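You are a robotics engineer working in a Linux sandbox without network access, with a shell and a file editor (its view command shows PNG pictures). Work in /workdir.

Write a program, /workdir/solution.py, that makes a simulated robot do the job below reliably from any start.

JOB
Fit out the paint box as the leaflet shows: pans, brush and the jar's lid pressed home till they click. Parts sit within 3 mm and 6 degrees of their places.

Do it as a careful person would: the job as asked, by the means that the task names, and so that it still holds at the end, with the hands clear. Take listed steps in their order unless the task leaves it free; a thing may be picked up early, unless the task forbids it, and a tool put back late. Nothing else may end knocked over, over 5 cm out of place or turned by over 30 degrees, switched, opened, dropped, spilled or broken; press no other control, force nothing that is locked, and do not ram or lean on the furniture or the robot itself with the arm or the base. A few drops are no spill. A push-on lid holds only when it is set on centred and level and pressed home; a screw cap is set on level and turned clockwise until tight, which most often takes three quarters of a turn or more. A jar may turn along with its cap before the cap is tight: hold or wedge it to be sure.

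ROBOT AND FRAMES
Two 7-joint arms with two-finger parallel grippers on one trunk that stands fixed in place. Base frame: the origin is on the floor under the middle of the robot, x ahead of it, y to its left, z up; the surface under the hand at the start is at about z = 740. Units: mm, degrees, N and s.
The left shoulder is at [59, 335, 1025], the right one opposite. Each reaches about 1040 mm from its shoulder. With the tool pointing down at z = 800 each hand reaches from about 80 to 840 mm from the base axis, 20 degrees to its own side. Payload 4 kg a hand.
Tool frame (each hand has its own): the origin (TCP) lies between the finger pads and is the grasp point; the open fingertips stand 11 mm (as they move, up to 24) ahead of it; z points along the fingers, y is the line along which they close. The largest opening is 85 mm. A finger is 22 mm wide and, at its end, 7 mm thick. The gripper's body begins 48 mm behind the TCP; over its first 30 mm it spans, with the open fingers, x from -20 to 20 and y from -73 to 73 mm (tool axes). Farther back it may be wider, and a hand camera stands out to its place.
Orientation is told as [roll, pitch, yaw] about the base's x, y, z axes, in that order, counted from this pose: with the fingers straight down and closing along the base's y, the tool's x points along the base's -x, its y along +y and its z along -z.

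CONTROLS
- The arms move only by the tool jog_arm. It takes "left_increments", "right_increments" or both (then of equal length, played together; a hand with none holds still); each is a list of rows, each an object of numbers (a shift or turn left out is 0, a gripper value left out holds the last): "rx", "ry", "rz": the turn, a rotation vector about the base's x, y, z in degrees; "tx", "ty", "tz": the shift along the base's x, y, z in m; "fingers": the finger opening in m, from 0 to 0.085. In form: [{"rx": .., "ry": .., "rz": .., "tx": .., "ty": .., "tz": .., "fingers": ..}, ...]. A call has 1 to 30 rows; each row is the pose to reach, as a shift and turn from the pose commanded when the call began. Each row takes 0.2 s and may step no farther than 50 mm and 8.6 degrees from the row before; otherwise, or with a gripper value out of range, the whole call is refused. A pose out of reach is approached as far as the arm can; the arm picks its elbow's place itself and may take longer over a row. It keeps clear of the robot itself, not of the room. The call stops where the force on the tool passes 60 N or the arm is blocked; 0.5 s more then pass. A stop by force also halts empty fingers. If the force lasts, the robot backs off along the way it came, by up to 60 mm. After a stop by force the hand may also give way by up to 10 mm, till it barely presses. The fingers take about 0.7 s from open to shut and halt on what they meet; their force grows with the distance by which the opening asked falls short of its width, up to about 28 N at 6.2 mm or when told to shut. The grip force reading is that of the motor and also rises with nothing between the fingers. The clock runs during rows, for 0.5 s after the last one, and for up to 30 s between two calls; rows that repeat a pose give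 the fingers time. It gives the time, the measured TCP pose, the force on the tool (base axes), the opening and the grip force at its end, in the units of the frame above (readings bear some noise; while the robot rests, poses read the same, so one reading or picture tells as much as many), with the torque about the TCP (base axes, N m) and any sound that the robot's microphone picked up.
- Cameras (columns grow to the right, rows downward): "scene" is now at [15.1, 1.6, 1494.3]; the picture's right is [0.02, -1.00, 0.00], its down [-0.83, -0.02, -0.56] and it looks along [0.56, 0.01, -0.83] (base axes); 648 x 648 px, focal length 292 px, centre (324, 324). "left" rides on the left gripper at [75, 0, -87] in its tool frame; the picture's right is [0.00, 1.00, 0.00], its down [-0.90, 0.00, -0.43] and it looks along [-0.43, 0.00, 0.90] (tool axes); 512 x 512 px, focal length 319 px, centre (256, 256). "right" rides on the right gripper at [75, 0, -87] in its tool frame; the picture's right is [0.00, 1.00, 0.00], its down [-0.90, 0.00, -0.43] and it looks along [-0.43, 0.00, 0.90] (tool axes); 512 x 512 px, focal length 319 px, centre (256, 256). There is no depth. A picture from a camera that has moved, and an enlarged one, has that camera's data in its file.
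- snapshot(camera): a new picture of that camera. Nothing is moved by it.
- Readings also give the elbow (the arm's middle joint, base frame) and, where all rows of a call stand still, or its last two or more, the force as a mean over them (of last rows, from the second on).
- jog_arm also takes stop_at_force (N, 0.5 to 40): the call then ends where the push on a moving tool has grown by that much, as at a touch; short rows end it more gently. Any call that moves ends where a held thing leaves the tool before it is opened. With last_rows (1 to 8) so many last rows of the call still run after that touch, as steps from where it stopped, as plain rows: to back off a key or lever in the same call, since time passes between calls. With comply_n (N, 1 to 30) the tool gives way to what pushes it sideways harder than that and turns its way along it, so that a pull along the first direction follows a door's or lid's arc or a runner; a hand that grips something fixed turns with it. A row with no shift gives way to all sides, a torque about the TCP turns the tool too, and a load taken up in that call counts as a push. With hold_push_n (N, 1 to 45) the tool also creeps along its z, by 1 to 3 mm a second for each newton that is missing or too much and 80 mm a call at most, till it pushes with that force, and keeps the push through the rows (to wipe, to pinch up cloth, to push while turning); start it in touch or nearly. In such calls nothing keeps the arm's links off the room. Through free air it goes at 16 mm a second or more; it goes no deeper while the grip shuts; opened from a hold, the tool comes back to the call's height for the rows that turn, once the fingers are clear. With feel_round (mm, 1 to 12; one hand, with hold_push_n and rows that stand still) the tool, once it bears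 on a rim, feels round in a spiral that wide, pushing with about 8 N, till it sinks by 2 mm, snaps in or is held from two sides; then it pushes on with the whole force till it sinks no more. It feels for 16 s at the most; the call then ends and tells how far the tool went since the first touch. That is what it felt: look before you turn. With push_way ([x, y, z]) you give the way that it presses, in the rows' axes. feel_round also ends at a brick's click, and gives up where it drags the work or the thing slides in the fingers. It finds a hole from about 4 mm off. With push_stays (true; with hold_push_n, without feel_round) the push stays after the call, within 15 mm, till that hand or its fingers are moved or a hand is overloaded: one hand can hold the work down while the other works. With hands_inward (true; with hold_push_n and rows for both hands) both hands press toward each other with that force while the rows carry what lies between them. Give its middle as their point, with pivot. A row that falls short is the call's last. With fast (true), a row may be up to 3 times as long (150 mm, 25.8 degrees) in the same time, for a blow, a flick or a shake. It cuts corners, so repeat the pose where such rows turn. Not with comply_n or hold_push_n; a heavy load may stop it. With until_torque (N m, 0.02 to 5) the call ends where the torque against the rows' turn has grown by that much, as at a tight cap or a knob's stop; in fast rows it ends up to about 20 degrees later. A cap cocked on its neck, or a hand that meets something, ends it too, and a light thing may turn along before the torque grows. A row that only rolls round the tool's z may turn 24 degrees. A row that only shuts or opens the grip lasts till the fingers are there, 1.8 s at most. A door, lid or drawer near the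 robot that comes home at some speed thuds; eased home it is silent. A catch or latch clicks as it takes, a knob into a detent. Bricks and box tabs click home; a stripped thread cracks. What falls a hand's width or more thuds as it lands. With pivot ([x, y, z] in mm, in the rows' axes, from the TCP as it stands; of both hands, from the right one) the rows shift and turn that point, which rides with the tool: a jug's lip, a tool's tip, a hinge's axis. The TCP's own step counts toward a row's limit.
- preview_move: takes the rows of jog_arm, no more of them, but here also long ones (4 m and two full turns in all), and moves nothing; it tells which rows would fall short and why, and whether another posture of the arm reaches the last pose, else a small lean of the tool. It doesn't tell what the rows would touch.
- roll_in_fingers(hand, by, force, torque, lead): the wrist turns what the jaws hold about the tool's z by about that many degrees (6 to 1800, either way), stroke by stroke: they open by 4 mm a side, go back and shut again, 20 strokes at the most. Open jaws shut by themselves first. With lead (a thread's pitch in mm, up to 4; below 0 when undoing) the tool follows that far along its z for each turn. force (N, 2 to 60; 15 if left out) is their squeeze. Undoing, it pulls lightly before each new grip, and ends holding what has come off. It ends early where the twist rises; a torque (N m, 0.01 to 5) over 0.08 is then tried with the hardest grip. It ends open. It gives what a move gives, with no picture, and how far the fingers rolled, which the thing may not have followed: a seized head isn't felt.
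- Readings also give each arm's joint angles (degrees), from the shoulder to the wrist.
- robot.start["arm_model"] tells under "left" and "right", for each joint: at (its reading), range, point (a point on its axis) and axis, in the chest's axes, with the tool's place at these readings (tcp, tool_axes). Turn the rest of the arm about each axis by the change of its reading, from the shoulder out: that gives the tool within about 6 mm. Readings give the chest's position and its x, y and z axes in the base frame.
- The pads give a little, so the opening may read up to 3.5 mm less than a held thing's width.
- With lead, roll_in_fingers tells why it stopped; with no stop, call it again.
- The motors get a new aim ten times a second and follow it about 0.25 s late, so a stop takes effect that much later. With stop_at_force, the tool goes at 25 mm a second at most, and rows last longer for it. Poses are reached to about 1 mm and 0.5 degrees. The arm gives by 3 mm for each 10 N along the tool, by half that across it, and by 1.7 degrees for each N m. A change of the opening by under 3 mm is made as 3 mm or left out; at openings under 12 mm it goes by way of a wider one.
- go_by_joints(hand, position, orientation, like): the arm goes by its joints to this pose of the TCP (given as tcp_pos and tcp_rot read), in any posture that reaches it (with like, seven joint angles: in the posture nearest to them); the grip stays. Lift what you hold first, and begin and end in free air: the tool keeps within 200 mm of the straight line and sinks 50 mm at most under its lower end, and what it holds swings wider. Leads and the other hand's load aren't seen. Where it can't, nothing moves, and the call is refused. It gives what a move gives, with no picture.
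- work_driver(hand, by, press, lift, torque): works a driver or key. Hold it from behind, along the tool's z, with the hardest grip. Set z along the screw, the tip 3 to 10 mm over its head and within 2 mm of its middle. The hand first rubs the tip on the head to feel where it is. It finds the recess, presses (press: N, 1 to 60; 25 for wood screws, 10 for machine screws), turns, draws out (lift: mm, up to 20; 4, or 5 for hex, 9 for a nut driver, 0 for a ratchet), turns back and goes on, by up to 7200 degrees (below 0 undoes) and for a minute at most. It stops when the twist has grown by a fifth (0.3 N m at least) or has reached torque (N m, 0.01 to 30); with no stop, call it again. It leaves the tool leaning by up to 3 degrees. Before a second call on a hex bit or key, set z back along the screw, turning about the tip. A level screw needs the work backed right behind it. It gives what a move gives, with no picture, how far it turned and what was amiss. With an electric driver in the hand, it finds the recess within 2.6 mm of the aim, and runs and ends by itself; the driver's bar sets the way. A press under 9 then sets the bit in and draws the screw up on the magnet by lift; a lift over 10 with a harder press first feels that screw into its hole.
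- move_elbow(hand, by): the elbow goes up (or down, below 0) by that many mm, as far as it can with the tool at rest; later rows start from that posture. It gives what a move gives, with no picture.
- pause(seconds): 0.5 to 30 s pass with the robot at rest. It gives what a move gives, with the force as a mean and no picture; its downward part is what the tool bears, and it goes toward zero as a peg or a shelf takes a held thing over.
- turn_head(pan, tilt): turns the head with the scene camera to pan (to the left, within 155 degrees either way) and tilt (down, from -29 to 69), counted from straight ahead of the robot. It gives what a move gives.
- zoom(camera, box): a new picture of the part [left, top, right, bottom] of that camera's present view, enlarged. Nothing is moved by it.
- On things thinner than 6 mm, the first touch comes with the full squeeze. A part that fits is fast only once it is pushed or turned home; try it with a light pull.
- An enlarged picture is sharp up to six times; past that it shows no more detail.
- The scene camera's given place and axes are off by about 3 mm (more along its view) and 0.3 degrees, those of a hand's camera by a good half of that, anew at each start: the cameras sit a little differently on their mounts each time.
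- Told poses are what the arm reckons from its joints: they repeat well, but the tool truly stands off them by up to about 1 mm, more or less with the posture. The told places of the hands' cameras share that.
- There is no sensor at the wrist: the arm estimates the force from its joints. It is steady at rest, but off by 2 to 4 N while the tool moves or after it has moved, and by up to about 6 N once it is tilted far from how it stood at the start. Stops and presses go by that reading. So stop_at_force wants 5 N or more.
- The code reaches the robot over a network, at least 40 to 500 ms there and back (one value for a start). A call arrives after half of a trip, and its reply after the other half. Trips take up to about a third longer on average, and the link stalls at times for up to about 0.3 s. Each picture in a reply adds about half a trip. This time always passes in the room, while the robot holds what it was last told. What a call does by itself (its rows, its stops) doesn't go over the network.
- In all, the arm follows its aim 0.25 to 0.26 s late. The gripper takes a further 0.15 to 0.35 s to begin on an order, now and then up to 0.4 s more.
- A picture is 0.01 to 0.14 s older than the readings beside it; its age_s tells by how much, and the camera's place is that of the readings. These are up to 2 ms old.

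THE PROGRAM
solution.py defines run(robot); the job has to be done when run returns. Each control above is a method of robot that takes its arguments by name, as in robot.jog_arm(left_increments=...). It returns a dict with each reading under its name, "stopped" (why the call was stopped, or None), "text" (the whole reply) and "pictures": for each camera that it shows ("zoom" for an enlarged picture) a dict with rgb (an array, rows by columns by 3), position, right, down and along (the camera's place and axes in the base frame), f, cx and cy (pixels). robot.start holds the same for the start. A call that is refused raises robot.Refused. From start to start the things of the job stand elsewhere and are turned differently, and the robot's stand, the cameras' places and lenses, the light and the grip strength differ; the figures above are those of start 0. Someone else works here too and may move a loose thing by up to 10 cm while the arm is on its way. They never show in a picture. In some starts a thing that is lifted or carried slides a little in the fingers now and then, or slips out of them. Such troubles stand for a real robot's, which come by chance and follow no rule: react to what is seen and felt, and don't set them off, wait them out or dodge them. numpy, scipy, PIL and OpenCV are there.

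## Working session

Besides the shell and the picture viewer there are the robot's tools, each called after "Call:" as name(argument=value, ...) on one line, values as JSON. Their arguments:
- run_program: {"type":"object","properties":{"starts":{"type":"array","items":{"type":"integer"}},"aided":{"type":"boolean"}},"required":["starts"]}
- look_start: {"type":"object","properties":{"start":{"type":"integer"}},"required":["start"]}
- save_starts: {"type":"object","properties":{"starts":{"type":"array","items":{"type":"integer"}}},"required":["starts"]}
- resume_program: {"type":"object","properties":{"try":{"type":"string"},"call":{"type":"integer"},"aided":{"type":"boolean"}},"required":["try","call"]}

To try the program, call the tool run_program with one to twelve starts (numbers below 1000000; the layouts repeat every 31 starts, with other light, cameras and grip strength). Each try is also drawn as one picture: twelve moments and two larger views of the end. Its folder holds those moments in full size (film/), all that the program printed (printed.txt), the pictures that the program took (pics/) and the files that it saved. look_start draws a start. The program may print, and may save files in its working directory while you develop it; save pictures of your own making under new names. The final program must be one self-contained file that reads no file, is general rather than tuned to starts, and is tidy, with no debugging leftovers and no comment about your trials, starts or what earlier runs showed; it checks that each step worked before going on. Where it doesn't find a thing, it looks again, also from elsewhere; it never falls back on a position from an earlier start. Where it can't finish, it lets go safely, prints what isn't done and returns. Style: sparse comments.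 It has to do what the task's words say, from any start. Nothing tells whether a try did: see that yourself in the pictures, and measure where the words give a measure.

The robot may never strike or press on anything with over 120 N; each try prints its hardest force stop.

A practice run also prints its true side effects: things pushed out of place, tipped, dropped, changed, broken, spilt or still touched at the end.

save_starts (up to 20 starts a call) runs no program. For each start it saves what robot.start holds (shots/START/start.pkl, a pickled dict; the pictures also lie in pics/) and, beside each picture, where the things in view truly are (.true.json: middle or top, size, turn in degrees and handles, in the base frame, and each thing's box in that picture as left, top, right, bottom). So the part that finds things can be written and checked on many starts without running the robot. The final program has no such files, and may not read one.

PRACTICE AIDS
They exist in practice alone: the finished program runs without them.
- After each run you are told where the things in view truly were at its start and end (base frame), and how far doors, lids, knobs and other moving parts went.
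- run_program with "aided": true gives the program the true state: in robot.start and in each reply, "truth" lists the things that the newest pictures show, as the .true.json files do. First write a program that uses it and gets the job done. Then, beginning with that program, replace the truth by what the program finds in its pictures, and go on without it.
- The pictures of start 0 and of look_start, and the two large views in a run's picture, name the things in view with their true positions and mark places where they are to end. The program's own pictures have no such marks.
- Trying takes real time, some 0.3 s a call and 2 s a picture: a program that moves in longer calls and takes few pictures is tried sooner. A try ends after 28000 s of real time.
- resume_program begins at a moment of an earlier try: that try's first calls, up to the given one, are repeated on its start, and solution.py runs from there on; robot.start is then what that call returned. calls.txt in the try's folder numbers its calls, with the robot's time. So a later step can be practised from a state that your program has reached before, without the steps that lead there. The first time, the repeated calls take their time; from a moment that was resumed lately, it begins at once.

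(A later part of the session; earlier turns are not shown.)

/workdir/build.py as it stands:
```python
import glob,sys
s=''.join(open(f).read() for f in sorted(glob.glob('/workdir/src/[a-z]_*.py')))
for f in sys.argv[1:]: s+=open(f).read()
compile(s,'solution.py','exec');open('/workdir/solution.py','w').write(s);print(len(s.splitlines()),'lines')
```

```bash
cd /workdir && grep -l "pop" runs/0[23]*/log.txt | while read f; do echo "== $f"; awk '/^(approach|take|insert|press|set_down|slide|stand_up)/{ctx=$0} /pop/{print ctx " :: " $0}' $f | cut -c1-220; done; sed -n 470,520p runs/036_start167/log.txt | cut -c1-200; cat src/c_models.py
```

```text
== runs/021_start75/log.txt
set_down ['left', ''] ::   #272 t532 l n7  [514.7, -48.0, 800.4] [0.2, 12.3, 90.3] F [1.4, -1.0, -0.1] op 6.9  ['heard: pop']
== runs/033_start135/log.txt
set_down ['left', ''] ::   #267 t521 l n5  [513.1, -51.4, 800.9] [0.0, 8.0, 89.9] F [0.3, -0.9, 0.7] op 6.8  ['heard: pop']
== runs/036_start167/log.txt
insert ['right', 'mixing dish'] ::   #197 t399 r n1  [629.3, 22.0, 778.4] [0.1, 0.1, -89.7] F [0.0, 0.0, -0.6] op 52.5  ['heard: pop']
press ['left', 'pan 7']
  fingertips_on ('right', array([ 686.04, -122.81,  788.47,   -0.  ,   -0.  ,  -90.03])) 0.0s
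  #259 t540 r n2  [686.6, -122.5, 807.1] [0.1, 0.1, -89.9] F [0.7, 1.0, -1.0] op 0.0  
  #260 t545 r n28 {'stop_at_force': 32} [686.3, -122.6, 787.9] [-0.3, 0.0, -89.9] F [-0.6, -1.3, 2.5] op 0.0 the force on the tool ch 
  #261 t547 r n3  [685.7, -123.4, 824.0] [0.2, 0.1, -90.0] F [-0.4, 0.0, -1.0] op 0.0  
  #262 t549 r n1  [686.2, -123.2, 825.2] [0.3, 0.1, -89.9] F [-0.1, 0.1, 0.4] op 60.5  
press ['left', 'pan 8']
  fingertips_on ('right', array([ 686.02, -155.61,  788.46,   -0.  ,   -0.  ,  -90.03])) 0.0s
  #263 t550 r n2  [685.9, -155.8, 806.1] [0.0, -0.1, -90.2] F [-0.6, -0.3, -1.1] op 0.0  
  #264 t556 r n28 {'stop_at_force': 32} [685.2, -155.7, 788.0] [-0.1, -0.1, -90.2] F [-1.6, -1.0, 3.7] op 0.0 the force on the tool ch 
  #265 t557 r n3  [687.0, -154.4, 824.7] [0.0, 0.1, -89.7] F [1.1, 0.4, -0.4] op 0.0  
  #266 t559 r n1  [686.8, -154.8, 824.8] [0.0, 0.1, -89.8] F [0.5, -0.1, -0.8] op 59.8  
press ['left', 'brush']
  fingertips_on ('left', array([588.  ,  -2.76, 785.66,   0.  ,   0.  ,  89.97])) 0.0s
  #267 t563 r n13  [419.1, -499.9, 950.2] [0.1, 0.2, -89.7] F [1.1, 0.7, -1.1] op 84.7  
  #268 t567 l n16  [588.7, -3.1, 802.8] [0.1, -0.1, 89.9] F [0.9, 0.8, -1.6] op 0.0  
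  #269 t572 l n28 {'stop_at_force': 32} [588.5, -2.6, 784.7] [-0.4, 0.1, 89.9] F [0.0, -0.4, 1.3] op 0.0 the force on the tool ch 
  #270 t574 l n3  [588.4, -3.3, 821.2] [0.4, -0.1, 89.9] F [0.4, -0.9, -0.9] op 0.0  
  #271 t575 l n1  [588.6, -2.9, 821.4] [0.4, -0.2, 90.4] F [1.0, -1.5, -0.9] op 59.5  
press ['left', 'lid']
  fingertips_on ('right', array([ 618.43, -135.08,  817.76,   -0.  ,   -0.  ,  -90.03])) 0.0s
  #272 t579 l n16  [418.9, 500.7, 950.2] [-0.2, 0.1, 89.8] F [0.8, -1.7, 1.3] op 85.0  
  #273 t584 r n13  [618.3, -136.2, 838.4] [0.0, 0.0, -90.1] F [0.5, 1.1, -2.1] op 0.0  
  #274 t589 r n28 {'stop_at_force': 32} [618.7, -135.9, 816.9] [0.0, 0.0, -90.1] F [-1.5, -0.4, 2.2] op 0.0 the force on the tool ch 
  #275 t590 r n3  [617.9, -134.5, 853.8] [0.1, 0.0, -90.1] F [1.1, 0.8, -1.9] op 0.0  
  #276 t593 r n1  [617.5, -133.8, 852.4] [0.0, 0.0, -90.1] F [0.6, 0.1, -0.5] op 59.8  
recover []
inspect []
  #277 t596 r n13  [419.9, -499.8, 951.2] [0.2, 0.1, -90.0] F [1.1, 0.3, -2.2] op 85.0  
  #278 zoom {'camera': 'scene', 'box': [271, 274, 400, 403]} 
  fit_box (array([644.15, -40.65, 746.04,  -0.  ,  -0.01,  -0.04]), 0.55) 0.3s
  insp lid [ 0.89 -0.35 -0.02  0.03 -0.14  0.  ] 0.9
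  insp mixing dish [ 0.37 -0.13 -0.08 -0.04  0.04  0.15] 0.95
  insp brush [ 0.53 -0.23 -0.05 -0.14 -0.27 -0.69] 0.65
  insp pan 8 [ 1.11 -0.71  0.02  0.06 -0.05  0.13] 0.82
  insp pan 7 [ 1.17 -0.56  0.01 -0.03  0.16  0.27] 0.8
  insp pan 6 [ 1.21 -0.31  0.03  0.16  0.16  0.07] 0.85
  insp pan 5 [ 1.15 -0.16  0.04  0.34  0.13  0.57] 0.83
  insp pan 4 [ 1.2  -0.21  0.06 -0.14 -0.46  0.09] 0.97
  insp pan 3 [ 1.38  0.19  0.03  0.19 -0.08 -0.02] 0.96
  insp pan 2 [ 1.39  0.35  0.06  0.19 -0.26  0.12] 0.92
  insp pan 1 [ 1.44  0.44  0.06 -0.24 -0.17  0.2 ] 0.94


# ---------------------------------------------------------------- the things of the job

# The box's frame: origin under its middle, x towards the row of cells, y to the first cell.
BOARD_Z, TABLE_Z = 746.0, 740.0
FLOOR = 4.0
CELLS = [(42.1, (3.5 - i) * 32.8) for i in range(8)]
JAR_POCKET, DISH_POCKET = (-25.5, -94.3), (-15.5, 61.6)
CLIPS = [(-56.0, 6.0), (-56.0, 70.0)]


def box_model():
    edges, solids = [], [cuboid((-72, 72), (-138, 138), (0, FLOOR))]

    def wall(xs, ys, top, sides, bright=1):
        solid = cuboid(xs, ys, (0, top))
        solids.append(solid)
        low, high = np.array(solid.low), np.array(solid.high)
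        across = int(np.argmin((high - low)[:2]))
        inset = 2 * np.eye(3)[1 - across]
        for side in sides:
            a, b = low + inset, high - inset
            a[across] = b[across] = (high if side > 0 else low)[across]
            out = side * np.eye(3)[across]
            edges.append(edge((*a[:2], top), (*b[:2], top), UP if bright > 0 else -out, -bright * out, gap=4))
            edges.append(edge((*a[:2], 5), (*b[:2], 5), out, out, gap=4))

    for x, y in CELLS:
        wall((x - 26.9, x - 22.94), (y - 14.5, y + 14.5), 10, (-1, 1))
        wall((x + 22.94, x + 26.9), (y - 14.5, y + 14.5), 10, (-1,))
    for i in range(9):
        y = (i - 4) * 32.8
        wall((19.2, 65), (y - 1.93, y + 1.93), 10, (1,) if i == 0 else (-1,) if i == 8 else (-1, 1))
    for (x, y), hx, hy, top in ((JAR_POCKET, 21.35, 21.35, 14.3), (DISH_POCKET, 24.5, 60.3, 10.1)):
        for s in (-1, 1):
            wall((x - hx, x + hx), (y + s * hy, y + s * (hy + 2.9)), top, (-1, 1))
            for t in (-1, 1):
                wall((x + t * hx, x + t * (hx + 2.9)), (y + s * 12, y + s * (hy + 2.9)), top, (-1, 1))
    wall((-72, -68.8), (-135, 135), 8.2, (1,), -1)
    for s in (-1, 1):
        wall((-68, 14), (s * 134.9, s * 138), 8.2, (-s,), -1)
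    solids += [cuboid((x - 6, x + 6), (y - 3, y + 3), (0, 14)) for x, y in CLIPS]
    return np.concatenate(edges), solids


BOX_EDGES, BOX_SOLIDS = box_model()
BOARD = cuboid((-180, 140), (-380, 380), (-6, 0))
BOX_LEDGE = cuboid((-76, 76), (-142, 142), (0, 4.3))
CORNER_STOPS = [cuboid((56 * s, 83 * s), (122 * t, 149 * t), (0, 6)) for s in (-1, 1) for t in (-1, 1)]
BRUSH_RESTS = [cuboid((-116, -96), (y - 5, y + 5), (0, 13)) for y in (-228, -292)]

# The leaflet's frame: origin amid the row of pans in its view from above, on the leaning sheet.
SWATCH_PITCH, SWATCH_HEIGHT = 14.6, 55.5
LEAFLET = Solid(turn(y=28.8), (-3, -78, -65), (40, 348, 243))
SHEET = apply(LEAFLET.pose, [(0, -75, -62), (0, 345, -62), (0, 345, 240), (0, -75, 240)])
LEAFLET_EDGES = np.concatenate([edge(a, b, (-1, 0, 1), SHEET.mean(0) - (a + b) / 2, BLUE, 10)
                                for a, b in zip(SHEET, np.roll(SHEET, 1, 0))])


@dataclass(eq=False)
class Kind:
    """A sort of part. Its origin is on top of the gripped body; in the box the fingers close along its x."""
    edges: np.ndarray
    solids: list
    patch: tuple  # half sizes of the face that it is spotted by, and the gap to the background
    search: np.ndarray  # twists tried on a rough pose
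    sigma: tuple  # how far a fit may stray from it
    height: float  # of the origin over the foot
    symmetry: float  # the least turn that leaves it alike
    widths: tuple  # along x and, if it can be held so, along y
    dip: float  # how far under the origin the fingertips go
    sink: float  # from first meeting its place to home
    clicks: bool
    core: tuple = ()  # solids that hide its own edges
    skews: tuple = (0,)  # how far out of square the pads may meet its sides, to gain reach
    quarters: int = 0  # turns about its x that bring a tipped part upright
    body: np.ndarray = None  # points on a tipped part


def brush_edges():
    rows = [edge((-1.2, 80, 0), (1.2, 80, 0), UP, (0, -1, 0), PAINT, 0.3)]
    profile = [(79, 1.7), (60, 2.75), (50, 3.1), (40, 3.3), (20, 3.4), (-38, 3.4)]
    for s in (-1, 1):
        rows += [edge((s * r0, y0, 0), (s * r1, y1, 0), UP, (-s, 0, 0), PAINT, 3)
                 for (y0, r0), (y1, r1) in zip(profile, profile[1:])]
        rows.append(edge((s * 3.2, -42, 0), (s * 3.1, -60, 0), UP, (-s, 0, 0), BLUE, 3))
    rows.append(edge((-1.5, -40, 3.2), (1.5, -40, 3.2), UP, (0, 1, 0), PAINT, 0.35))
    rows.append(edge((-1.5, -61.7, 2.9), (1.5, -61.7, 2.9), UP, (0, 1, 0), BLUE, 0.35))
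    return np.concatenate(rows)


PAN = Kind(
    edges=np.concatenate([outline(21.2, 12.72, 0, 1, 1, PAINT), outline(20.95, 12.47, -0.97, -1, 1, PAINT),
                          outline(22.5, 13.97, -0.05, -1, 1, BLUE, gap=2), outline(22.4, 13.9, 0, 1, 1, gap=2),
                          outline(21.3, 12.73, -14, 1, gap=3)]),
    solids=[cuboid((-22.5, 22.5), (-14, 14), (-14, 0))], patch=(19, 10.5, 4),
    search=grid((6, 1), (6, 1), (6, 6), 0, 0, (12, 3)), sigma=(9, 9, 6, 10, 10, 12),
    height=14, symmetry=180, widths=(45, 28), dip=7, sink=6, clicks=True)
BRUSH = Kind(
    edges=brush_edges(), solids=[cuboid((-3.5, 3.5), (-80, 80), (-3.5, 3.5))], patch=(2.5, 55, 3),
    search=grid((4, 0.7), (10, 1), (6, 3), 0, 0, (4, 0.5)), sigma=(5, 8, 4, 1, 0.01, 5),
    height=3.5, symmetry=360, widths=(7,), dip=3.5, sink=6, clicks=True)
DISH = Kind(
    edges=np.concatenate([outline(23.95, 60, 0, -1, 1, BLUE, gap=3), outline(23.65, 59.7, 0, 1, 1, gap=3),
                          outline(23.65, 59.65, -16, 1, gap=4), *(ring(17.43, 0, y, count=36) for y in (-38, 0, 38))]),
    solids=[cuboid((-24, 24), (-60, 60), (-16, 0))], patch=(21, 56, 6),
    search=grid((7.5, 1.25), (7.5, 1.25), (6, 3), 0, 0, (4, 1)), sigma=(6, 6, 6, 5, 5, 5),
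    height=16, symmetry=180, widths=(48,), dip=7.5, sink=6, clicks=False, skews=(0, 4, -4, 7, -7))
JAR = Kind(
    edges=np.concatenate([ring(11.96, 10.07, sign=-1), ring(14.1, 10.07, count=30), outline(21, 21, 0, -1, gap=2),
                          outline(20.4, 20.4, 0.27, 1, 1, gap=2), outline(20.6, 20.6, -28, 1, corner=5, gap=3)]),
    solids=[cuboid((-21, 21), (-21, 21), (-28, 0)), cuboid((-11, 11), (-11, 11), (0, 10))], patch=(17, 17, 20),
    search=grid((12, 1.2), (12, 1.2), (6, 3), 0, 0, (9, 3)), sigma=(6, 6, 6, 4, 4, 8),
    height=28, symmetry=90, widths=(42,), dip=13, sink=10, clicks=False,
    core=(cuboid((-19, 19), (-19, 19), (-27, -1)), cuboid((-10, 10), (-10, 10), (-1, 9))))
LID = Kind(
    edges=np.concatenate([ring(18, -0.3, faces=-1, sign=1, tint=BLUE, count=80),
                          ring(18.05, 0.1, faces=1, sign=1, count=80), ring(17.95, -12.8, faces=1)]),
    solids=[cuboid((-x, x), (-y, y), (-12.8, 0)) for x, y in ((17.5, 9), (14, 14), (9, 17.5))], patch=(12, 12, 8),
    search=grid((7, 1), (7, 1), (6, 3), 0, 0, 0), sigma=(6, 6, 6, 10, 10, 0.01),
    height=12.8, symmetry=15, widths=(36,), dip=9, sink=7.5, clicks=True)
PAN_PAINT = ~PAN.edges[:, 4].any(1)
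BRUSH_HUE, JAR_HUE = 358, 203


def tipped_pan(quarters, half_width, height):
    body = np.concatenate([rounded(22.5, 14.05, 7, 1.7), rounded(21.66, 13.1, -5.9, 1.7), rounded(21, 12.45, -6.85, 1.1)])
    return replace(PAN, edges=outline(22, half_width - 0.5, 0), patch=(19, half_width - 2, 12), height=height,
                   solids=[cuboid((-22.5, 22.5), (-half_width, half_width), (-height, 0))],
                   symmetry=360 // quarters, widths=(45, 2 * half_width), dip=min(height / 2, 12),
                   quarters=quarters, body=apply(shift(z=-height / 2) @ turn(x=-90 * quarters), body))


PAN_ON_SIDE, PAN_UPSIDE_DOWN = tipped_pan(1, 7, 28), tipped_pan(2, 14, 14)  # on its side, the paint faces +y
PAN_LIES = PAN, PAN_ON_SIDE, PAN_UPSIDE_DOWN


@cache
def tinted(kind, hue):
    """A kind's edges, with those marked PAINT responding to a hue."""
    edges = kind.edges.copy()
    if hue is not None:
        colour = cv2.cvtColor(np.float32([[[hue, 1, 1]]]), cv2.COLOR_HSV2RGB)[0, 0]
        edges[~edges[:, 4].any(1), 4] = (colour - colour.mean()) / norm(colour - colour.mean())
    return edges


@dataclass(eq=False)
class Part:
    name: str
    kind: Kind
    home: np.ndarray  # in the box's frame
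    hue: float = None
    pose: np.ndarray = None
    astray: bool = False  # it fell or got lost, and may have tipped over
    pressed: bool = False  # with the fingertips, since it was last held
    clicked: bool = False
    seated: bool = False

    @property
    def tipped(self):
        return self.kind.quarters > 0

    @property
    def white(self):
        return self.hue is None or self.tipped

    @property
    def edges(self):
        return tinted(self.kind, self.hue)

    def solids(self, pose=None):
        pose = self.pose if pose is None else pose
        return [] if pose is None else [solid.moved(pose) for solid in self.kind.solids]


def parts_in_order(hues):
    pans = [Part(f"pan {i + 1}", PAN, shift(*cell, FLOOR + PAN.height), hue)
            for i, (cell, hue) in enumerate(zip(CELLS, hues))]
    return pans + [Part("brush", BRUSH, shift(*np.mean(CLIPS, axis=0), 11.7), BRUSH_HUE),
                   Part("mixing dish", DISH, shift(*DISH_POCKET, FLOOR + DISH.height)),
                   Part("jar", JAR, shift(*JAR_POCKET, FLOOR + JAR.height), JAR_HUE),
                   Part("lid", LID, shift(*JAR_POCKET, 47.3))]
```

```bash
cd /workdir && python3 build.py && cp solution.py final_037.py && grep -n -i -E "open\(|pickle|truth|save|debug|trial run|start [0-9]|TODO|XXX|print\(" solution.py; echo ---; grep -n "#" solution.py | grep -v "# ----" | cut -c1-170; echo ---; python3 - <<'E'
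import ast,re,collections
s=open('/workdir/solution.py').read()
t=ast.parse(s)
names=collections.Counter(re.findall(r"[A-Za-z_][A-Za-z_0-9]*",s))
for n in ast.walk(t):
    if isinstance(n,(ast.FunctionDef,ast.ClassDef)) and names[n.name]<2: print('unused',n.name)
    if isinstance(n,(ast.Import,ast.ImportFrom)):
        for a in n.names:
            if names[(a.asname or a.name).split('.')[0]]<2: print('unused import',a.name)
for n in t.body:
    if isinstance(n,ast.Assign):
        for x in ast.walk(n.targets[0]):
            if isinstance(x,ast.Name) and names[x.id]<2: print('unused const',x.id)
print(max(map(len,s.splitlines())))
E
sed -n 1,30p solution.py
```

```text
1522 lines
1485:                print(f"{part.name}: {why}")
1512:            print(why)
1522:    print("Not done: " + ", ".join(job.undone()) if job.undone() else "The paint box is fitted out.")
---
283:# The box's frame: origin under its middle, x towards the row of cells, y to the first cell.
331:# The leaflet's frame: origin amid the row of pans in its view from above, on the leaning sheet.
344:    patch: tuple  # half sizes of the face that it is spotted by, and the gap to the background
345:    search: np.ndarray  # twists tried on a rough pose
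346:    sigma: tuple  # how far a fit may stray from it
347:    height: float  # of the origin over the foot
348:    symmetry: float  # the least turn that leaves it alike
349:    widths: tuple  # along x and, if it can be held so, along y
350:    dip: float  # how far under the origin the fingertips go
351:    sink: float  # from first meeting its place to home
353:    core: tuple = ()  # solids that hide its own edges
354:    skews: tuple = (0,)  # how far out of square the pads may meet its sides, to gain reach
355:    quarters: int = 0  # turns about its x that bring a tipped part upright
356:    body: np.ndarray = None  # points on a tipped part
413:PAN_ON_SIDE, PAN_UPSIDE_DOWN = tipped_pan(1, 7, 28), tipped_pan(2, 14, 14)  # on its side, the paint faces +y
431:    home: np.ndarray  # in the box's frame
434:    astray: bool = False  # it fell or got lost, and may have tipped over
435:    pressed: bool = False  # with the fingertips, since it was last held
520:        # Squared, a direction and its opposite are the same number.
604:    return pose, share if len(paint) else share ** 2  # a bare silhouette is easily mistaken
649:    if part.kind is BRUSH:  # taken as level, since its pitch hardly shows
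709:# A hand's frame: origin at the TCP, z back along the fingers, y the way they close, the camera towards -x.
737:    pose: np.ndarray  # of the hand in the part's frame
755:            # The patch where pad and part overlap is centred on the point of the grip.
780:        self.latched = False  # the part in work was heard to click home
781:        self.loosened = False  # another one was heard to come loose
820:        self.held, self.load = None, None  # the part in the fingers and its pose in the hand
900:            self.jog([shift(*short) @ self.pose])  # rows count from the aim, so this eases the push
933:    spot: np.ndarray = None  # where the part is set down to be taken anew; None if it goes straight home
941:        self.berth = None  # where the box stands, give or take its play
1145:            part.pose = self.box @ part.home @ shift(y=miss[1])  # its clips tell its height better than a picture
1160:        with suppress(NotSeen):  # its stops hold it within about a millimetre
1174:                continue  # hidden by the lid that it bears
1294:        deeper = 5 if part.kind is BRUSH else 0  # so thin that the fingertips must find what it lies on
---
123
"""Fits out the paint box as its leaflet shows. Lengths are in mm, angles in degrees."""
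import itertools
import math
from contextlib import suppress
from dataclasses import dataclass, replace
from functools import cache, cached_property

import cv2
import numpy as np
from scipy import ndimage
from scipy.optimize import least_squares
from scipy.spatial.transform import Rotation


# ---------------------------------------------------------------- geometry

def shift(x=0.0, y=0.0, z=0.0):
    pose = np.eye(4)
    pose[:3, 3] = x, y, z
    return pose


def twist(v):
    """The pose for a shift v[:3] and a rotation vector v[3:]."""
    pose = shift(*v[:3])
    pose[:3, :3] = Rotation.from_rotvec(v[3:], degrees=True).as_matrix()
    return pose


def untwist(pose):
```

Call:
run_program(starts=[182,183,184,185,186,187,188,189,190,191,192,193])

```text
start 182: the program ran to its end; ended at 413 s after 227 calls; force stops 0; side effects: none; picture: runs/037_start182/film.png
truly, at the start (base frame, mm): mixing dish middle [637.0, -330.0, 753.0], turned -154.0 degrees; water jar middle [722.0, -128.0, 765.0], turned -116.0 degrees; paint pan middle [608.0, 265.0, 753.0], turned 159.0 degrees; paint pan middle [757.0, 234.0, 753.0], turned 115.0 degrees; paint pan middle [466.0, 398.0, 753.0], turned -107.0 degrees; paint pan middle [734.0, 432.0, 753.0], turned -112.0 degrees; paint pan middle [506.0, 293.0, 753.0], turned -22.0 degrees; paint pan middle [630.0, 369.0, 753.0], turned -167.0 degrees; paint pan middle [749.0, 322.0, 753.0], turned 172.0 degrees; paint pan middle [494.0, 99.0, 753.0], turned 170.0 degrees; jar lid middle [618.0, -184.0, 752.0], turned -165.0 degrees; travel brush middle [537.0, -200.0, 758.0], turned -90.0 degrees; paint parts board middle [623.0, 60.0, 749.0], turned -90.0 degrees; paint box middle [643.0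, 60.0, 753.0], turned -90.0 degrees; paint box leaflet middle [893.0, 60.0, 873.0], turned -90.0 degrees; teal stitched napkin middle [586.0, 652.0, 741.0], its own corners [[718.0, 530.0, 741.0], [709.0, 774.0, 742.0], [463.0, 768.0, 741.0], [471.0, 524.0, 743.0]], 100% lying open
truly, at the end (base frame, mm): mixing dish middle [629.0, 121.0, 758.0], turned -90.0 degrees; water jar middle [618.0, -36.0, 769.0], turned -90.0 degrees; paint pan middle [686.0, 175.0, 757.0], turned 90.0 degrees; paint pan middle [686.0, 142.0, 757.0], turned 90.0 degrees; paint pan middle [686.0, 109.0, 757.0], turned -90.0 degrees; paint pan middle [686.0, 76.0, 757.0], turned -90.0 degrees; paint pan middle [686.0, 43.0, 757.0], turned -90.0 degrees; paint pan middle [686.0, 10.0, 757.0], turned 90.0 degrees; paint pan middle [686.0, -23.0, 757.0], turned 90.0 degrees; paint pan middle [686.0, -56.0, 757.0], turned 90.0 degrees; jar lid middle [618.0, -36.0, 787.0], turned -79.0 degrees; travel brush middle [587.0, 97.0, 758.0], turned -90.0 degrees; teal stitched napkin middle [586.0, 652.0, 741.0], its own corners [[718.0, 530.0, 741.0], [709.0, 774.0, 742.0], [463.0, 768.0, 741.0], [471.0, 524.0, 743.0]], 100% lying open
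The paint box is fitted out.

start 183: the program ran to its end; ended at 429 s after 243 calls; force stops 0; side effects: none; picture: runs/037_start183/film.png
truly, at the start (base frame, mm): mixing dish middle [589.0, -308.0, 754.0], turned -87.0 degrees; water jar middle [628.0, -155.0, 765.0], turned -80.0 degrees; paint pan middle [628.0, 261.0, 753.0], turned -96.0 degrees; paint pan middle [755.0, 224.0, 753.0], turned 82.0 degrees; paint pan middle [713.0, 401.0, 753.0], turned 99.0 degrees; paint pan middle [753.0, 344.0, 753.0], turned -54.0 degrees; paint pan middle [621.0, 340.0, 753.0], turned -178.0 degrees; paint pan middle [526.0, 479.0, 747.0], turned 151.0 degrees; paint pan middle [789.0, 416.0, 752.0], turned -144.0 degrees; paint pan middle [481.0, 149.0, 753.0], turned 9.0 degrees; jar lid middle [684.0, -325.0, 751.0], turned -93.0 degrees; travel brush middle [537.0, -200.0, 758.0], turned -90.0 degrees; paint parts board middle [623.0, 60.0, 749.0], turned -90.0 degrees; paint box middle [643.0, 60.0, 753.0], turned -90.0 degrees
truly, at the end (base frame, mm): mixing dish middle [628.0, 122.0, 758.0], turned -90.0 degrees; water jar middle [618.0, -35.0, 769.0], turned -90.0 degrees; paint pan middle [686.0, 175.0, 757.0], turned -90.0 degrees; paint pan middle [686.0, 142.0, 757.0], turned 90.0 degrees; paint pan middle [686.0, 109.0, 757.0], turned 90.0 degrees; paint pan middle [686.0, 76.0, 757.0], turned -90.0 degrees; paint pan middle [686.0, 43.0, 757.0], turned 90.0 degrees; paint pan middle [686.0, 10.0, 757.0], turned 90.0 degrees; paint pan middle [686.0, -23.0, 757.0], turned 90.0 degrees; paint pan middle [686.0, -56.0, 757.0], turned 90.0 degrees; jar lid middle [618.0, -35.0, 787.0], turned -123.0 degrees; travel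 brush middle [587.0, 97.0, 758.0], turned -90.0 degrees; teal stitched napkin middle [586.0, 652.0, 741.0], its own corners [[718.0, 530.0, 741.0], [709.0, 774.0, 742.0], [463.0, 768.0, 741.0], [471.0, 524.0, 743.0]], 100% lying open
The paint box is fitted out.

start 184: the program ran to its end; ended at 520 s after 285 calls; force stops 0; side effects: none; picture: runs/037_start184/film.png
truly, at the start (base frame, mm): mixing dish middle [778.0, -345.0, 754.0], turned 175.0 degrees; water jar middle [608.0, -295.0, 765.0], turned -104.0 degrees; paint pan middle [740.0, 106.0, 753.0], turned 100.0 degrees; paint pan middle [748.0, -22.0, 753.0], turned 175.0 degrees; paint pan middle [580.0, 302.0, 751.0], turned -37.0 degrees; paint pan middle [772.0, 175.0, 753.0], turned 160.0 degrees; paint pan middle [554.0, 218.0, 753.0], turned -1.0 degrees; paint pan middle [485.0, 1.0, 753.0], turned 66.0 degrees; paint pan middle [763.0, 298.0, 752.0], turned 61.0 degrees; paint pan middle [493.0, 190.0, 753.0], turned 18.0 degrees; jar lid middle [618.0, -421.0, 752.0], turned 75.0 degrees; travel brush middle [537.0, -350.0, 758.0], turned -90.0 degrees; paint parts board middle [623.0, -90.0, 749.0], turned -90.0 degrees; paint box middle [643.0, -90.0, 753.0], turned -90.0 degrees; teal stitched napkin middle [586.0, 502.0, 741.0], its own corners [[718.0, 381.0, 741.0], [709.0, 625.0, 742.0], [462.0, 618.0, 741.0], [471.0, 374.0, 743.0]], 100% lying open
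truly, at the end (base frame, mm): mixing dish middle [629.0, -28.0, 758.0], turned -90.0 degrees; water jar middle [618.0, -185.0, 769.0], turned 0.0 degrees; paint pan middle [686.0, 25.0, 757.0], turned 90.0 degrees; paint pan middle [686.0, -8.0, 757.0], turned 89.0 degrees; paint pan middle [686.0, -41.0, 757.0], turned -90.0 degrees; paint pan middle [686.0, -74.0, 757.0], turned 90.0 degrees; paint pan middle [686.0, -107.0, 757.0], turned -90.0 degrees; paint pan middle [686.0, -140.0, 757.0], turned 90.0 degrees; paint pan middle [686.0, -173.0, 757.0], turned -90.0 degrees; paint pan middle [686.0, -206.0, 757.0], turned 90.0 degrees; jar lid middle [618.0, -185.0, 787.0], turned 104.0 degrees; travel brush middle [587.0, -52.0, 758.0], turned -91.0 degrees; teal stitched napkin middle [586.0, 502.0, 741.0], its own corners [[718.0, 381.0, 741.0], [709.0, 625.0, 742.0], [462.0, 618.0, 741.0], [471.0, 374.0, 743.0]], 100% lying open
pan 2: the fingers met something above pan 2
mixing dish: mixing dish isn't between the fingers as it should be
The paint box is fitted out.

start 185: the program ran to its end; ended at 408 s after 248 calls; force stops 0; side effects: none; picture: runs/037_start185/film.png
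truly, at the start (base frame, mm): mixing dish middle [580.0, -526.0, 748.0], turned 9.0 degrees; water jar middle [628.0, -305.0, 765.0], turned -80.0 degrees; paint pan middle [628.0, 111.0, 753.0], turned -96.0 degrees; paint pan middle [756.0, 51.0, 753.0], turned -172.0 degrees; paint pan middle [670.0, 342.0, 747.0], turned 140.0 degrees; paint pan middle [744.0, 279.0, 753.0], turned -47.0 degrees; paint pan middle [704.0, 155.0, 753.0], turned -53.0 degrees; paint pan middle [529.0, 120.0, 753.0], turned 110.0 degrees; paint pan middle [779.0, 195.0, 753.0], turned -38.0 degrees; paint pan middle [495.0, -65.0, 753.0], turned 38.0 degrees; jar lid middle [591.0, -411.0, 752.0], turned 118.0 degrees; travel brush middle [537.0, -350.0, 758.0], turned -90.0 degrees; paint parts board middle [623.0, -90.0, 749.0], turned -90.0 degrees; paint box middle [643.0, -90.0, 753.0], turned -90.0 degrees; teal stitched napkin middle [586.0, 502.0, 741.0], its own corners [[718.0, 381.0, 741.0], [709.0, 625.0, 742.0], [462.0, 618.0, 741.0], [471.0, 374.0, 743.0]], 100% lying open
truly, at the end (base frame, mm): mixing dish middle [629.0, -29.0, 758.0], turned 90.0 degrees; water jar middle [618.0, -185.0, 769.0], turned -90.0 degrees; paint pan middle [686.0, 25.0, 757.0], turned -90.0 degrees; paint pan middle [686.0, -8.0, 757.0], turned 90.0 degrees; paint pan middle [686.0, -41.0, 757.0], turned 90.0 degrees; paint pan middle [686.0, -74.0, 757.0], turned -90.0 degrees; paint pan middle [686.0, -107.0, 757.0], turned -90.0 degrees; paint pan middle [686.0, -140.0, 757.0], turned 90.0 degrees; paint pan middle [686.0, -173.0, 757.0], turned -90.0 degrees; paint pan middle [686.0, -206.0, 757.0], turned 90.0 degrees; jar lid middle [618.0, -185.0, 787.0], turned -153.0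 degrees; travel brush middle [587.0, -52.0, 758.0], turned -90.0 degrees; teal stitched napkin middle [586.0, 502.0, 741.0], its own corners [[718.0, 381.0, 741.0], [709.0, 625.0, 742.0], [462.0, 618.0, 741.0], [471.0, 374.0, 743.0]], 100% lying open
The paint box is fitted out.

start 186: the program ran to its end; ended at 469 s after 246 calls; force stops 0; side effects: none; picture: runs/037_start186/film.png
truly, at the start (base frame, mm): mixing dish middle [732.0, -421.0, 754.0], turned 19.0 degrees; water jar middle [647.0, -308.0, 765.0], turned -80.0 degrees; paint pan middle [626.0, 125.0, 753.0], turned -87.0 degrees; paint pan middle [756.0, 78.0, 753.0], turned 64.0 degrees; paint pan middle [583.0, 338.0, 747.0], turned 168.0 degrees; paint pan middle [744.0, 299.0, 751.0], turned -164.0 degrees; paint pan middle [595.0, 241.0, 753.0], turned 149.0 degrees; paint pan middle [514.0, -48.0, 753.0], turned -75.0 degrees; paint pan middle [744.0, 172.0, 753.0], turned -13.0 degrees; paint pan middle [473.0, 222.0, 753.0], turned -16.0 degrees; jar lid middle [587.0, -427.0, 752.0], turned 30.0 degrees; travel brush middle [537.0, -350.0, 758.0], turned -90.0 degrees; paint parts board middle [623.0, -90.0, 749.0], turned -90.0 degrees; paint box middle [643.0, -90.0, 753.0], turned -90.0 degrees; teal stitched napkin middle [586.0, 502.0, 741.0], its own corners [[718.0, 380.0, 741.0], [709.0, 624.0, 742.0], [463.0, 618.0, 741.0], [471.0, 374.0, 743.0]], 100% lying open; paint box leaflet middle [893.0, -90.0, 873.0], turned -90.0 degrees
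truly, at the end (base frame, mm): mixing dish middle [627.0, -29.0, 758.0], turned 90.0 degrees; water jar middle [617.0, -186.0, 769.0], turned -90.0 degrees; paint pan middle [685.0, 25.0, 757.0], turned -90.0 degrees; paint pan middle [685.0, -8.0, 757.0], turned 90.0 degrees; paint pan middle [685.0, -41.0, 757.0], turned 90.0 degrees; paint pan middle [685.0, -74.0, 757.0], turned 90.0 degrees; paint pan middle [685.0, -107.0, 757.0], turned 90.0 degrees; paint pan middle [685.0, -140.0, 757.0], turned -90.0 degrees; paint pan middle [685.0, -173.0, 757.0], turned -90.0 degrees; paint pan middle [685.0, -206.0, 757.0], turned -90.0 degrees; jar lid middle [617.0, -186.0, 787.0], turned 135.0 degrees; travel brush middle [586.0, -53.0, 758.0], turned -90.0 degrees; teal stitched napkin middle [586.0, 502.0, 741.0], its own corners [[718.0, 380.0, 741.0], [709.0, 624.0, 742.0], [463.0, 618.0, 741.0], [471.0, 374.0, 743.0]], 100% lying open
The paint box is fitted out.

start 187: the program ran to its end; ended at 440 s after 251 calls; force stops 0; side effects: none; picture: runs/037_start187/film.png
truly, at the start (base frame, mm): mixing dish middle [726.0, -340.0, 754.0], turned 160.0 degrees; water jar middle [617.0, -246.0, 765.0], turned 12.0 degrees; paint pan middle [750.0, 35.0, 753.0], turned 2.0 degrees; paint pan middle [723.0, 137.0, 753.0], turned 33.0 degrees; paint pan middle [524.0, 9.0, 753.0], turned -24.0 degrees; paint pan middle [746.0, 311.0, 753.0], turned 171.0 degrees; paint pan middle [670.0, 346.0, 752.0], turned 50.0 degrees; paint pan middle [485.0, 144.0, 753.0], turned -105.0 degrees; paint pan middle [718.0, 223.0, 753.0], turned -83.0 degrees; paint pan middle [491.0, 204.0, 753.0], turned 3.0 degrees; jar lid middle [600.0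, -303.0, 752.0], turned -84.0 degrees; travel brush middle [537.0, -300.0, 758.0], turned -90.0 degrees; paint parts board middle [623.0, -40.0, 749.0], turned -90.0 degrees; paint box middle [643.0, -40.0, 753.0], turned -90.0 degrees; teal stitched napkin middle [586.0, 552.0, 741.0], its own corners [[718.0, 430.0, 741.0], [709.0, 674.0, 742.0], [463.0, 668.0, 741.0], [471.0, 424.0, 743.0]], 100% lying open
truly, at the end (base frame, mm): mixing dish middle [629.0, 21.0, 758.0], turned -90.0 degrees; water jar middle [618.0, -135.0, 769.0], turned 90.0 degrees; paint pan middle [686.0, 75.0, 757.0], turned -90.0 degrees; paint pan middle [686.0, 42.0, 757.0], turned 90.0 degrees; paint pan middle [686.0, 9.0, 757.0], turned -90.0 degrees; paint pan middle [686.0, -24.0, 757.0], turned 90.0 degrees; paint pan middle [686.0, -57.0, 757.0], turned -90.0 degrees; paint pan middle [686.0, -90.0, 757.0], turned -90.0 degrees; paint pan middle [686.0, -123.0, 757.0], turned -90.0 degrees; paint pan middle [686.0, -156.0, 757.0], turned -90.0 degrees; jar lid middle [618.0, -135.0, 787.0], turned 34.0 degrees; travel brush middle [587.0, -2.0, 758.0], turned -90.0 degrees; teal stitched napkin middle [586.0, 552.0, 741.0], its own corners [[718.0, 430.0, 741.0], [709.0, 674.0, 742.0], [463.0, 668.0, 741.0], [471.0, 424.0, 743.0]], 100% lying open
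The paint box is fitted out.

start 188: the program ran to its end; ended at 473 s after 271 calls; force stops 0; side effects: none; picture: runs/037_start188/film.png
truly, at the start (base frame, mm): mixing dish middle [760.0, -370.0, 754.0], turned -87.0 degrees; water jar middle [636.0, -255.0, 765.0], turned -84.0 degrees; paint pan middle [654.0, 164.0, 753.0], turned 178.0 degrees; paint pan middle [718.0, 161.0, 753.0], turned -96.0 degrees; paint pan middle [488.0, 385.0, 747.0], turned 179.0 degrees; paint pan middle [718.0, 285.0, 753.0], turned -90.0 degrees; paint pan middle [624.0, 395.0, 747.0], turned 47.0 degrees; paint pan middle [470.0, 218.0, 753.0], turned 73.0 degrees; paint pan middle [738.0, 221.0, 753.0], turned 134.0 degrees; paint pan middle [481.0, 329.0, 753.0], turned 81.0 degrees; jar lid middle [674.0, -346.0, 752.0], turned 120.0 degrees; travel brush middle [537.0, -300.0, 758.0], turned -90.0 degrees; paint parts board middle [623.0, -40.0, 749.0], turned -90.0 degrees; paint box middle [643.0, -40.0, 753.0], turned -90.0 degrees; teal stitched napkin middle [586.0, 552.0, 741.0], its own corners [[718.0, 431.0, 741.0], [709.0, 675.0, 742.0], [462.0, 668.0, 741.0], [471.0, 424.0, 743.0]], 100% lying open
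truly, at the end (base frame, mm): mixing dish middle [628.0, 22.0, 758.0], turned -90.0 degrees; water jar middle [618.0, -135.0, 769.0], turned 0.0 degrees; paint pan middle [686.0, 76.0, 757.0], turned 91.0 degrees; paint pan middle [686.0, 43.0, 757.0], turned -90.0 degrees; paint pan middle [686.0, 10.0, 757.0], turned 90.0 degrees; paint pan middle [686.0, -23.0, 757.0], turned -90.0 degrees; paint pan middle [686.0, -56.0, 757.0], turned -90.0 degrees; paint pan middle [686.0, -89.0, 757.0], turned 90.0 degrees; paint pan middle [686.0, -122.0, 757.0], turned 90.0 degrees; paint pan middle [686.0, -155.0, 757.0], turned 90.0 degrees; jar lid middle [618.0, -135.0, 787.0], turned -150.0 degrees; travel brush middle [587.0, -2.0, 758.0], turned -90.0 degrees; teal stitched napkin middle [586.0, 552.0, 741.0], its own corners [[718.0, 431.0, 741.0], [709.0, 675.0, 742.0], [462.0, 668.0, 741.0], [471.0, 424.0, 743.0]], 100% lying open
pan 2: pan 2 isn't where it was
pan 3: the fingers met something above pan 3
pan 3: the fingers met something above pan 3
pan 3: the fingers met something above pan 3
brush: the part slipped out of the fingers
The paint box is fitted out.

start 189: the program ran to its end; ended at 405 s after 229 calls; force stops 0; side effects: none; picture: runs/037_start189/film.png
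truly, at the start (base frame, mm): mixing dish middle [774.0, -232.0, 754.0], turned 45.0 degrees; water jar middle [667.0, -142.0, 765.0], turned -98.0 degrees; paint pan middle [628.0, 261.0, 753.0], turned -96.0 degrees; paint pan middle [756.0, 204.0, 753.0], turned -85.0 degrees; paint pan middle [606.0, 495.0, 747.0], turned -123.0 degrees; paint pan middle [736.0, 444.0, 752.0], turned 29.0 degrees; paint pan middle [660.0, 361.0, 753.0], turned 16.0 degrees; paint pan middle [491.0, 40.0, 753.0], turned -27.0 degrees; paint pan middle [746.0, 332.0, 753.0], turned 36.0 degrees; paint pan middle [493.0, 269.0, 753.0], turned -110.0 degrees; jar lid middle [651.0, -293.0, 752.0], turned -127.0 degrees; travel brush middle [537.0, -200.0, 758.0], turned -90.0 degrees; paint parts board middle [623.0, 60.0, 749.0], turned -90.0 degrees; paint box middle [643.0, 60.0, 753.0], turned -90.0 degrees; teal stitched napkin middle [586.0, 652.0, 741.0], its own corners [[718.0, 530.0, 741.0], [709.0, 774.0, 742.0], [463.0, 768.0, 741.0], [471.0, 524.0, 743.0]], 100% lying open; paint box leaflet middle [893.0, 60.0, 873.0], turned -90.0 degrees
truly, at the end (base frame, mm): mixing dish middle [629.0, 122.0, 758.0], turned 90.0 degrees; water jar middle [618.0, -35.0, 769.0], turned 0.0 degrees; paint pan middle [686.0, 175.0, 757.0], turned -90.0 degrees; paint pan middle [686.0, 142.0, 757.0], turned -90.0 degrees; paint pan middle [686.0, 109.0, 757.0], turned 90.0 degrees; paint pan middle [686.0, 76.0, 757.0], turned -90.0 degrees; paint pan middle [686.0, 43.0, 757.0], turned -90.0 degrees; paint pan middle [686.0, 10.0, 757.0], turned -90.0 degrees; paint pan middle [686.0, -23.0, 757.0], turned -90.0 degrees; paint pan middle [686.0, -56.0, 757.0], turned -90.0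 degrees; jar lid middle [618.0, -35.0, 787.0], turned -156.0 degrees; travel brush middle [587.0, 98.0, 758.0], turned -90.0 degrees; teal stitched napkin middle [586.0, 652.0, 741.0], its own corners [[718.0, 530.0, 741.0], [709.0, 774.0, 742.0], [463.0, 768.0, 741.0], [471.0, 524.0, 743.0]], 100% lying open
The paint box is fitted out.

start 190: the program ran to its end; ended at 472 s after 250 calls; force stops 0; side effects: none; picture: runs/037_start190/film.png
truly, at the start (base frame, mm): mixing dish middle [728.0, -286.0, 754.0], turned -59.0 degrees; water jar middle [645.0, -150.0, 765.0], turned 19.0 degrees; paint pan middle [628.0, 261.0, 753.0], turned -96.0 degrees; paint pan middle [698.0, 262.0, 753.0], turned 17.0 degrees; paint pan middle [576.0, 312.0, 753.0], turned -116.0 degrees; paint pan middle [755.0, 401.0, 753.0], turned -115.0 degrees; paint pan middle [475.0, 306.0, 753.0], turned -135.0 degrees; paint pan middle [477.0, 381.0, 753.0], turned 23.0 degrees; paint pan middle [752.0, 288.0, 753.0], turned -157.0 degrees; paint pan middle [507.0, 99.0, 753.0], turned 170.0 degrees; jar lid middle [632.0, -309.0, 752.0], turned 63.0 degrees; travel brush middle [537.0, -200.0, 758.0], turned -90.0 degrees; paint parts board middle [623.0, 60.0, 749.0], turned -90.0 degrees; paint box middle [643.0, 60.0, 753.0], turned -90.0 degrees
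truly, at the end (base frame, mm): mixing dish middle [628.0, 122.0, 758.0], turned -90.0 degrees; water jar middle [618.0, -36.0, 769.0], turned 0.0 degrees; paint pan middle [686.0, 175.0, 757.0], turned -90.0 degrees; paint pan middle [686.0, 142.0, 757.0], turned -90.0 degrees; paint pan middle [686.0, 109.0, 757.0], turned -90.0 degrees; paint pan middle [686.0, 76.0, 757.0], turned -91.0 degrees; paint pan middle [686.0, 43.0, 757.0], turned -90.0 degrees; paint pan middle [686.0, 10.0, 757.0], turned -90.0 degrees; paint pan middle [686.0, -23.0, 757.0], turned 90.0 degrees; paint pan middle [686.0, -56.0, 757.0], turned 90.0 degrees; jar lid middle [618.0, -36.0, 787.0], turned -176.0 degrees; travel brush middle [587.0, 97.0, 758.0], turned -90.0 degrees; teal stitched napkin middle [586.0, 652.0, 741.0], its own corners [[718.0, 530.0, 741.0], [709.0, 774.0, 742.0], [463.0, 768.0, 741.0], [471.0, 524.0, 743.0]], 100% lying open
mixing dish: the part slipped out of the fingers
jar: the part slipped out of the fingers
The paint box is fitted out.

start 191: the program ran to its end; ended at 426 s after 245 calls; force stops 0; side effects: none; picture: runs/037_start191/film.png
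truly, at the start (base frame, mm): mixing dish middle [728.0, -362.0, 754.0], turned 22.0 degrees; water jar middle [756.0, -138.0, 765.0], turned -167.0 degrees; paint pan middle [651.0, 133.0, 753.0], turned 82.0 degrees; paint pan middle [757.0, 12.0, 753.0], turned 30.0 degrees; paint pan middle [693.0, 338.0, 753.0], turned 43.0 degrees; paint pan middle [718.0, 285.0, 753.0], turned -90.0 degrees; paint pan middle [572.0, 391.0, 747.0], turned -138.0 degrees; paint pan middle [488.0, 37.0, 753.0], turned -93.0 degrees; paint pan middle [776.0, 210.0, 753.0], turned 160.0 degrees; paint pan middle [506.0, 146.0, 753.0], turned -166.0 degrees; jar lid middle [610.0, -270.0, 752.0], turned -67.0 degrees; travel brush middle [537.0, -300.0, 758.0], turned -90.0 degrees; paint parts board middle [623.0, -40.0, 749.0], turned -90.0 degrees; paint box middle [643.0, -40.0, 753.0], turned -90.0 degrees
truly, at the end (base frame, mm): mixing dish middle [626.0, 23.0, 758.0], turned 90.0 degrees; water jar middle [617.0, -134.0, 769.0], turned -90.0 degrees; paint pan middle [684.0, 77.0, 757.0], turned 90.0 degrees; paint pan middle [684.0, 44.0, 757.0], turned 90.0 degrees; paint pan middle [684.0, 11.0, 757.0], turned -90.0 degrees; paint pan middle [684.0, -22.0, 757.0], turned -90.0 degrees; paint pan middle [685.0, -55.0, 757.0], turned 90.0 degrees; paint pan middle [685.0, -88.0, 757.0], turned -90.0 degrees; paint pan middle [685.0, -121.0, 757.0], turned 90.0 degrees; paint pan middle [685.0, -154.0, 757.0], turned -90.0 degrees; jar lid middle [617.0, -134.0, 787.0], turned -98.0 degrees; travel brush middle [585.0, -1.0, 758.0], turned -90.0 degrees; teal stitched napkin middle [586.0, 552.0, 741.0], its own corners [[718.0, 431.0, 741.0], [709.0, 675.0, 742.0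], [462.0, 668.0, 741.0], [471.0, 424.0, 743.0]], 100% lying open
pan 3: the part slipped out of the fingers
The paint box is fitted out.

start 192: the program ran to its end; ended at 490 s after 286 calls; force stops 0; side effects: none; picture: runs/037_start192/film.png
truly, at the start (base frame, mm): mixing dish middle [785.0, -346.0, 754.0], turned 118.0 degrees; water jar middle [611.0, -242.0, 765.0], turned -20.0 degrees; paint pan middle [616.0, 148.0, 753.0], turned -74.0 degrees; paint pan middle [760.0, 65.0, 753.0], turned 165.0 degrees; paint pan middle [708.0, 192.0, 753.0], turned 81.0 degrees; paint pan middle [794.0, 255.0, 751.0], turned 38.0 degrees; paint pan middle [687.0, 354.0, 751.0], turned -115.0 degrees; paint pan middle [526.0, 102.0, 753.0], turned -135.0 degrees; paint pan middle [782.0, 356.0, 751.0], turned -143.0 degrees; paint pan middle [476.0, 12.0, 753.0], turned -77.0 degrees; jar lid middle [595.0, -344.0, 752.0], turned 93.0 degrees; travel brush middle [537.0, -300.0, 758.0], turned -90.0 degrees; paint parts board middle [623.0, -40.0, 749.0], turned -90.0 degrees; paint box middle [643.0, -40.0, 753.0], turned -90.0 degrees
truly, at the end (base frame, mm): mixing dish middle [628.0, 23.0, 758.0], turned 90.0 degrees; water jar middle [618.0, -134.0, 769.0], turned 0.0 degrees; paint pan middle [686.0, 76.0, 757.0], turned -90.0 degrees; paint pan middle [686.0, 43.0, 757.0], turned 90.0 degrees; paint pan middle [686.0, 10.0, 757.0], turned 90.0 degrees; paint pan middle [686.0, -23.0, 757.0], turned -90.0 degrees; paint pan middle [686.0, -56.0, 757.0], turned -90.0 degrees; paint pan middle [686.0, -89.0, 757.0], turned -90.0 degrees; paint pan middle [686.0, -122.0, 757.0], turned 90.0 degrees; paint pan middle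 [686.0, -155.0, 757.0], turned -90.0 degrees; jar lid middle [618.0, -134.0, 787.0], turned 124.0 degrees; travel brush middle [587.0, -1.0, 758.0], turned -90.0 degrees; teal stitched napkin middle [586.0, 552.0, 741.0], its own corners [[718.0, 431.0, 741.0], [709.0, 675.0, 742.0], [462.0, 668.0, 741.0], [471.0, 424.0, 743.0]], 100% lying open
mixing dish: mixing dish isn't where it was
The paint box is fitted out.

start 193: the program ran to its end; ended at 451 s after 254 calls; force stops 0; side effects: none; picture: runs/037_start193/film.png
truly, at the start (base frame, mm): mixing dish middle [775.0, -270.0, 754.0], turned -110.0 degrees; water jar middle [702.0, -140.0, 765.0], turned 125.0 degrees; paint pan middle [710.0, 254.0, 753.0], turned 163.0 degrees; paint pan middle [806.0, 156.0, 753.0], turned -78.0 degrees; paint pan middle [515.0, 346.0, 753.0], turned -49.0 degrees; paint pan middle [769.0, 362.0, 753.0], turned -143.0 degrees; paint pan middle [714.0, 452.0, 751.0], turned -22.0 degrees; paint pan middle [656.0, 450.0, 751.0], turned -101.0 degrees; paint pan middle [838.0, 384.0, 752.0], turned -143.0 degrees; paint pan middle [544.0, 199.0, 753.0], turned 116.0 degrees; jar lid middle [632.0, -293.0, 752.0], turned 140.0 degrees; travel brush middle [587.0, -200.0, 758.0], turned -90.0 degrees; paint parts board middle [673.0, 60.0, 749.0], turned -90.0 degrees; paint box middle [693.0, 60.0, 753.0], turned -90.0 degrees
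truly, at the end (base frame, mm): mixing dish middle [679.0, 122.0, 758.0], turned -90.0 degrees; water jar middle [669.0, -35.0, 769.0], turned 90.0 degrees; paint pan middle [736.0, 175.0, 757.0], turned 90.0 degrees; paint pan middle [736.0, 142.0, 757.0], turned -90.0 degrees; paint pan middle [736.0, 109.0, 757.0], turned -90.0 degrees; paint pan middle [736.0, 76.0, 757.0], turned 90.0 degrees; paint pan middle [736.0, 43.0, 757.0], turned -90.0 degrees; paint pan middle [736.0, 10.0, 757.0], turned -90.0 degrees; paint pan middle [736.0, -23.0, 757.0], turned 90.0 degrees; paint pan middle [736.0, -56.0, 757.0], turned 90.0 degrees; jar lid middle [669.0, -35.0, 787.0], turned -115.0 degrees; travel brush middle [637.0, 98.0, 758.0], turned -90.0 degrees; teal stitched napkin middle [636.0, 652.0, 741.0], its own corners [[768.0, 530.0, 741.0], [759.0, 774.0, 742.0], [513.0, 768.0, 741.0], [521.0, 524.0, 743.0]], 100% lying open
The paint box is fitted out.
```

```bash
cd /workdir && cat ends.py && python3 ends.py 037; ls runs/037_start188 runs/037_start188/pics | head -30; sed -n 1,5p runs/037_start188/calls.txt | cut -c1-400; wc -l runs/037_start188/calls.txt
```

```text
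import sys,glob
from PIL import Image, ImageDraw
run=sys.argv[1]; ds=sorted(glob.glob(f'runs/{run}_start*'))
W,H=420,250; cols=3; rows=(len(ds)+cols-1)//cols
im=Image.new('RGB',(W*cols,H*rows))
for i,d in enumerate(ds):
    p=sorted(glob.glob(d+'/pics/*_zoom.png'))[-1]; a=Image.open(p); w,h=a.size
    a=a.crop((0,int(h*0.2),w,int(h*0.8))).resize((W,H)); ImageDraw.Draw(a).text((4,4),d.split('start')[1],fill=(255,255,0)); im.paste(a,(i%cols*W,i//cols*H))
im.save('v/ends.png')
runs/037_start188:
calls.txt
film
film.png
pics
printed.txt
solution.py

runs/037_start188/pics:
000_left.json
000_left.png
000_right.json
000_right.png
000_scene.json
000_scene.png
005_scene.json
005_scene.png
006_zoom.json
006_zoom.png
007_zoom.json
007_zoom.png
010_left.json
010_left.png
013_left.json
013_left.png
017_right.json
017_right.png
020_right.json
020_right.png
023_zoom.json
1 3.3 s go_by_joints
2 6.1 s go_by_joints
3 7.3 s turn_head
4 7.6 s snapshot
5 8.0 s zoom
271 runs/037_start188/calls.txt
```

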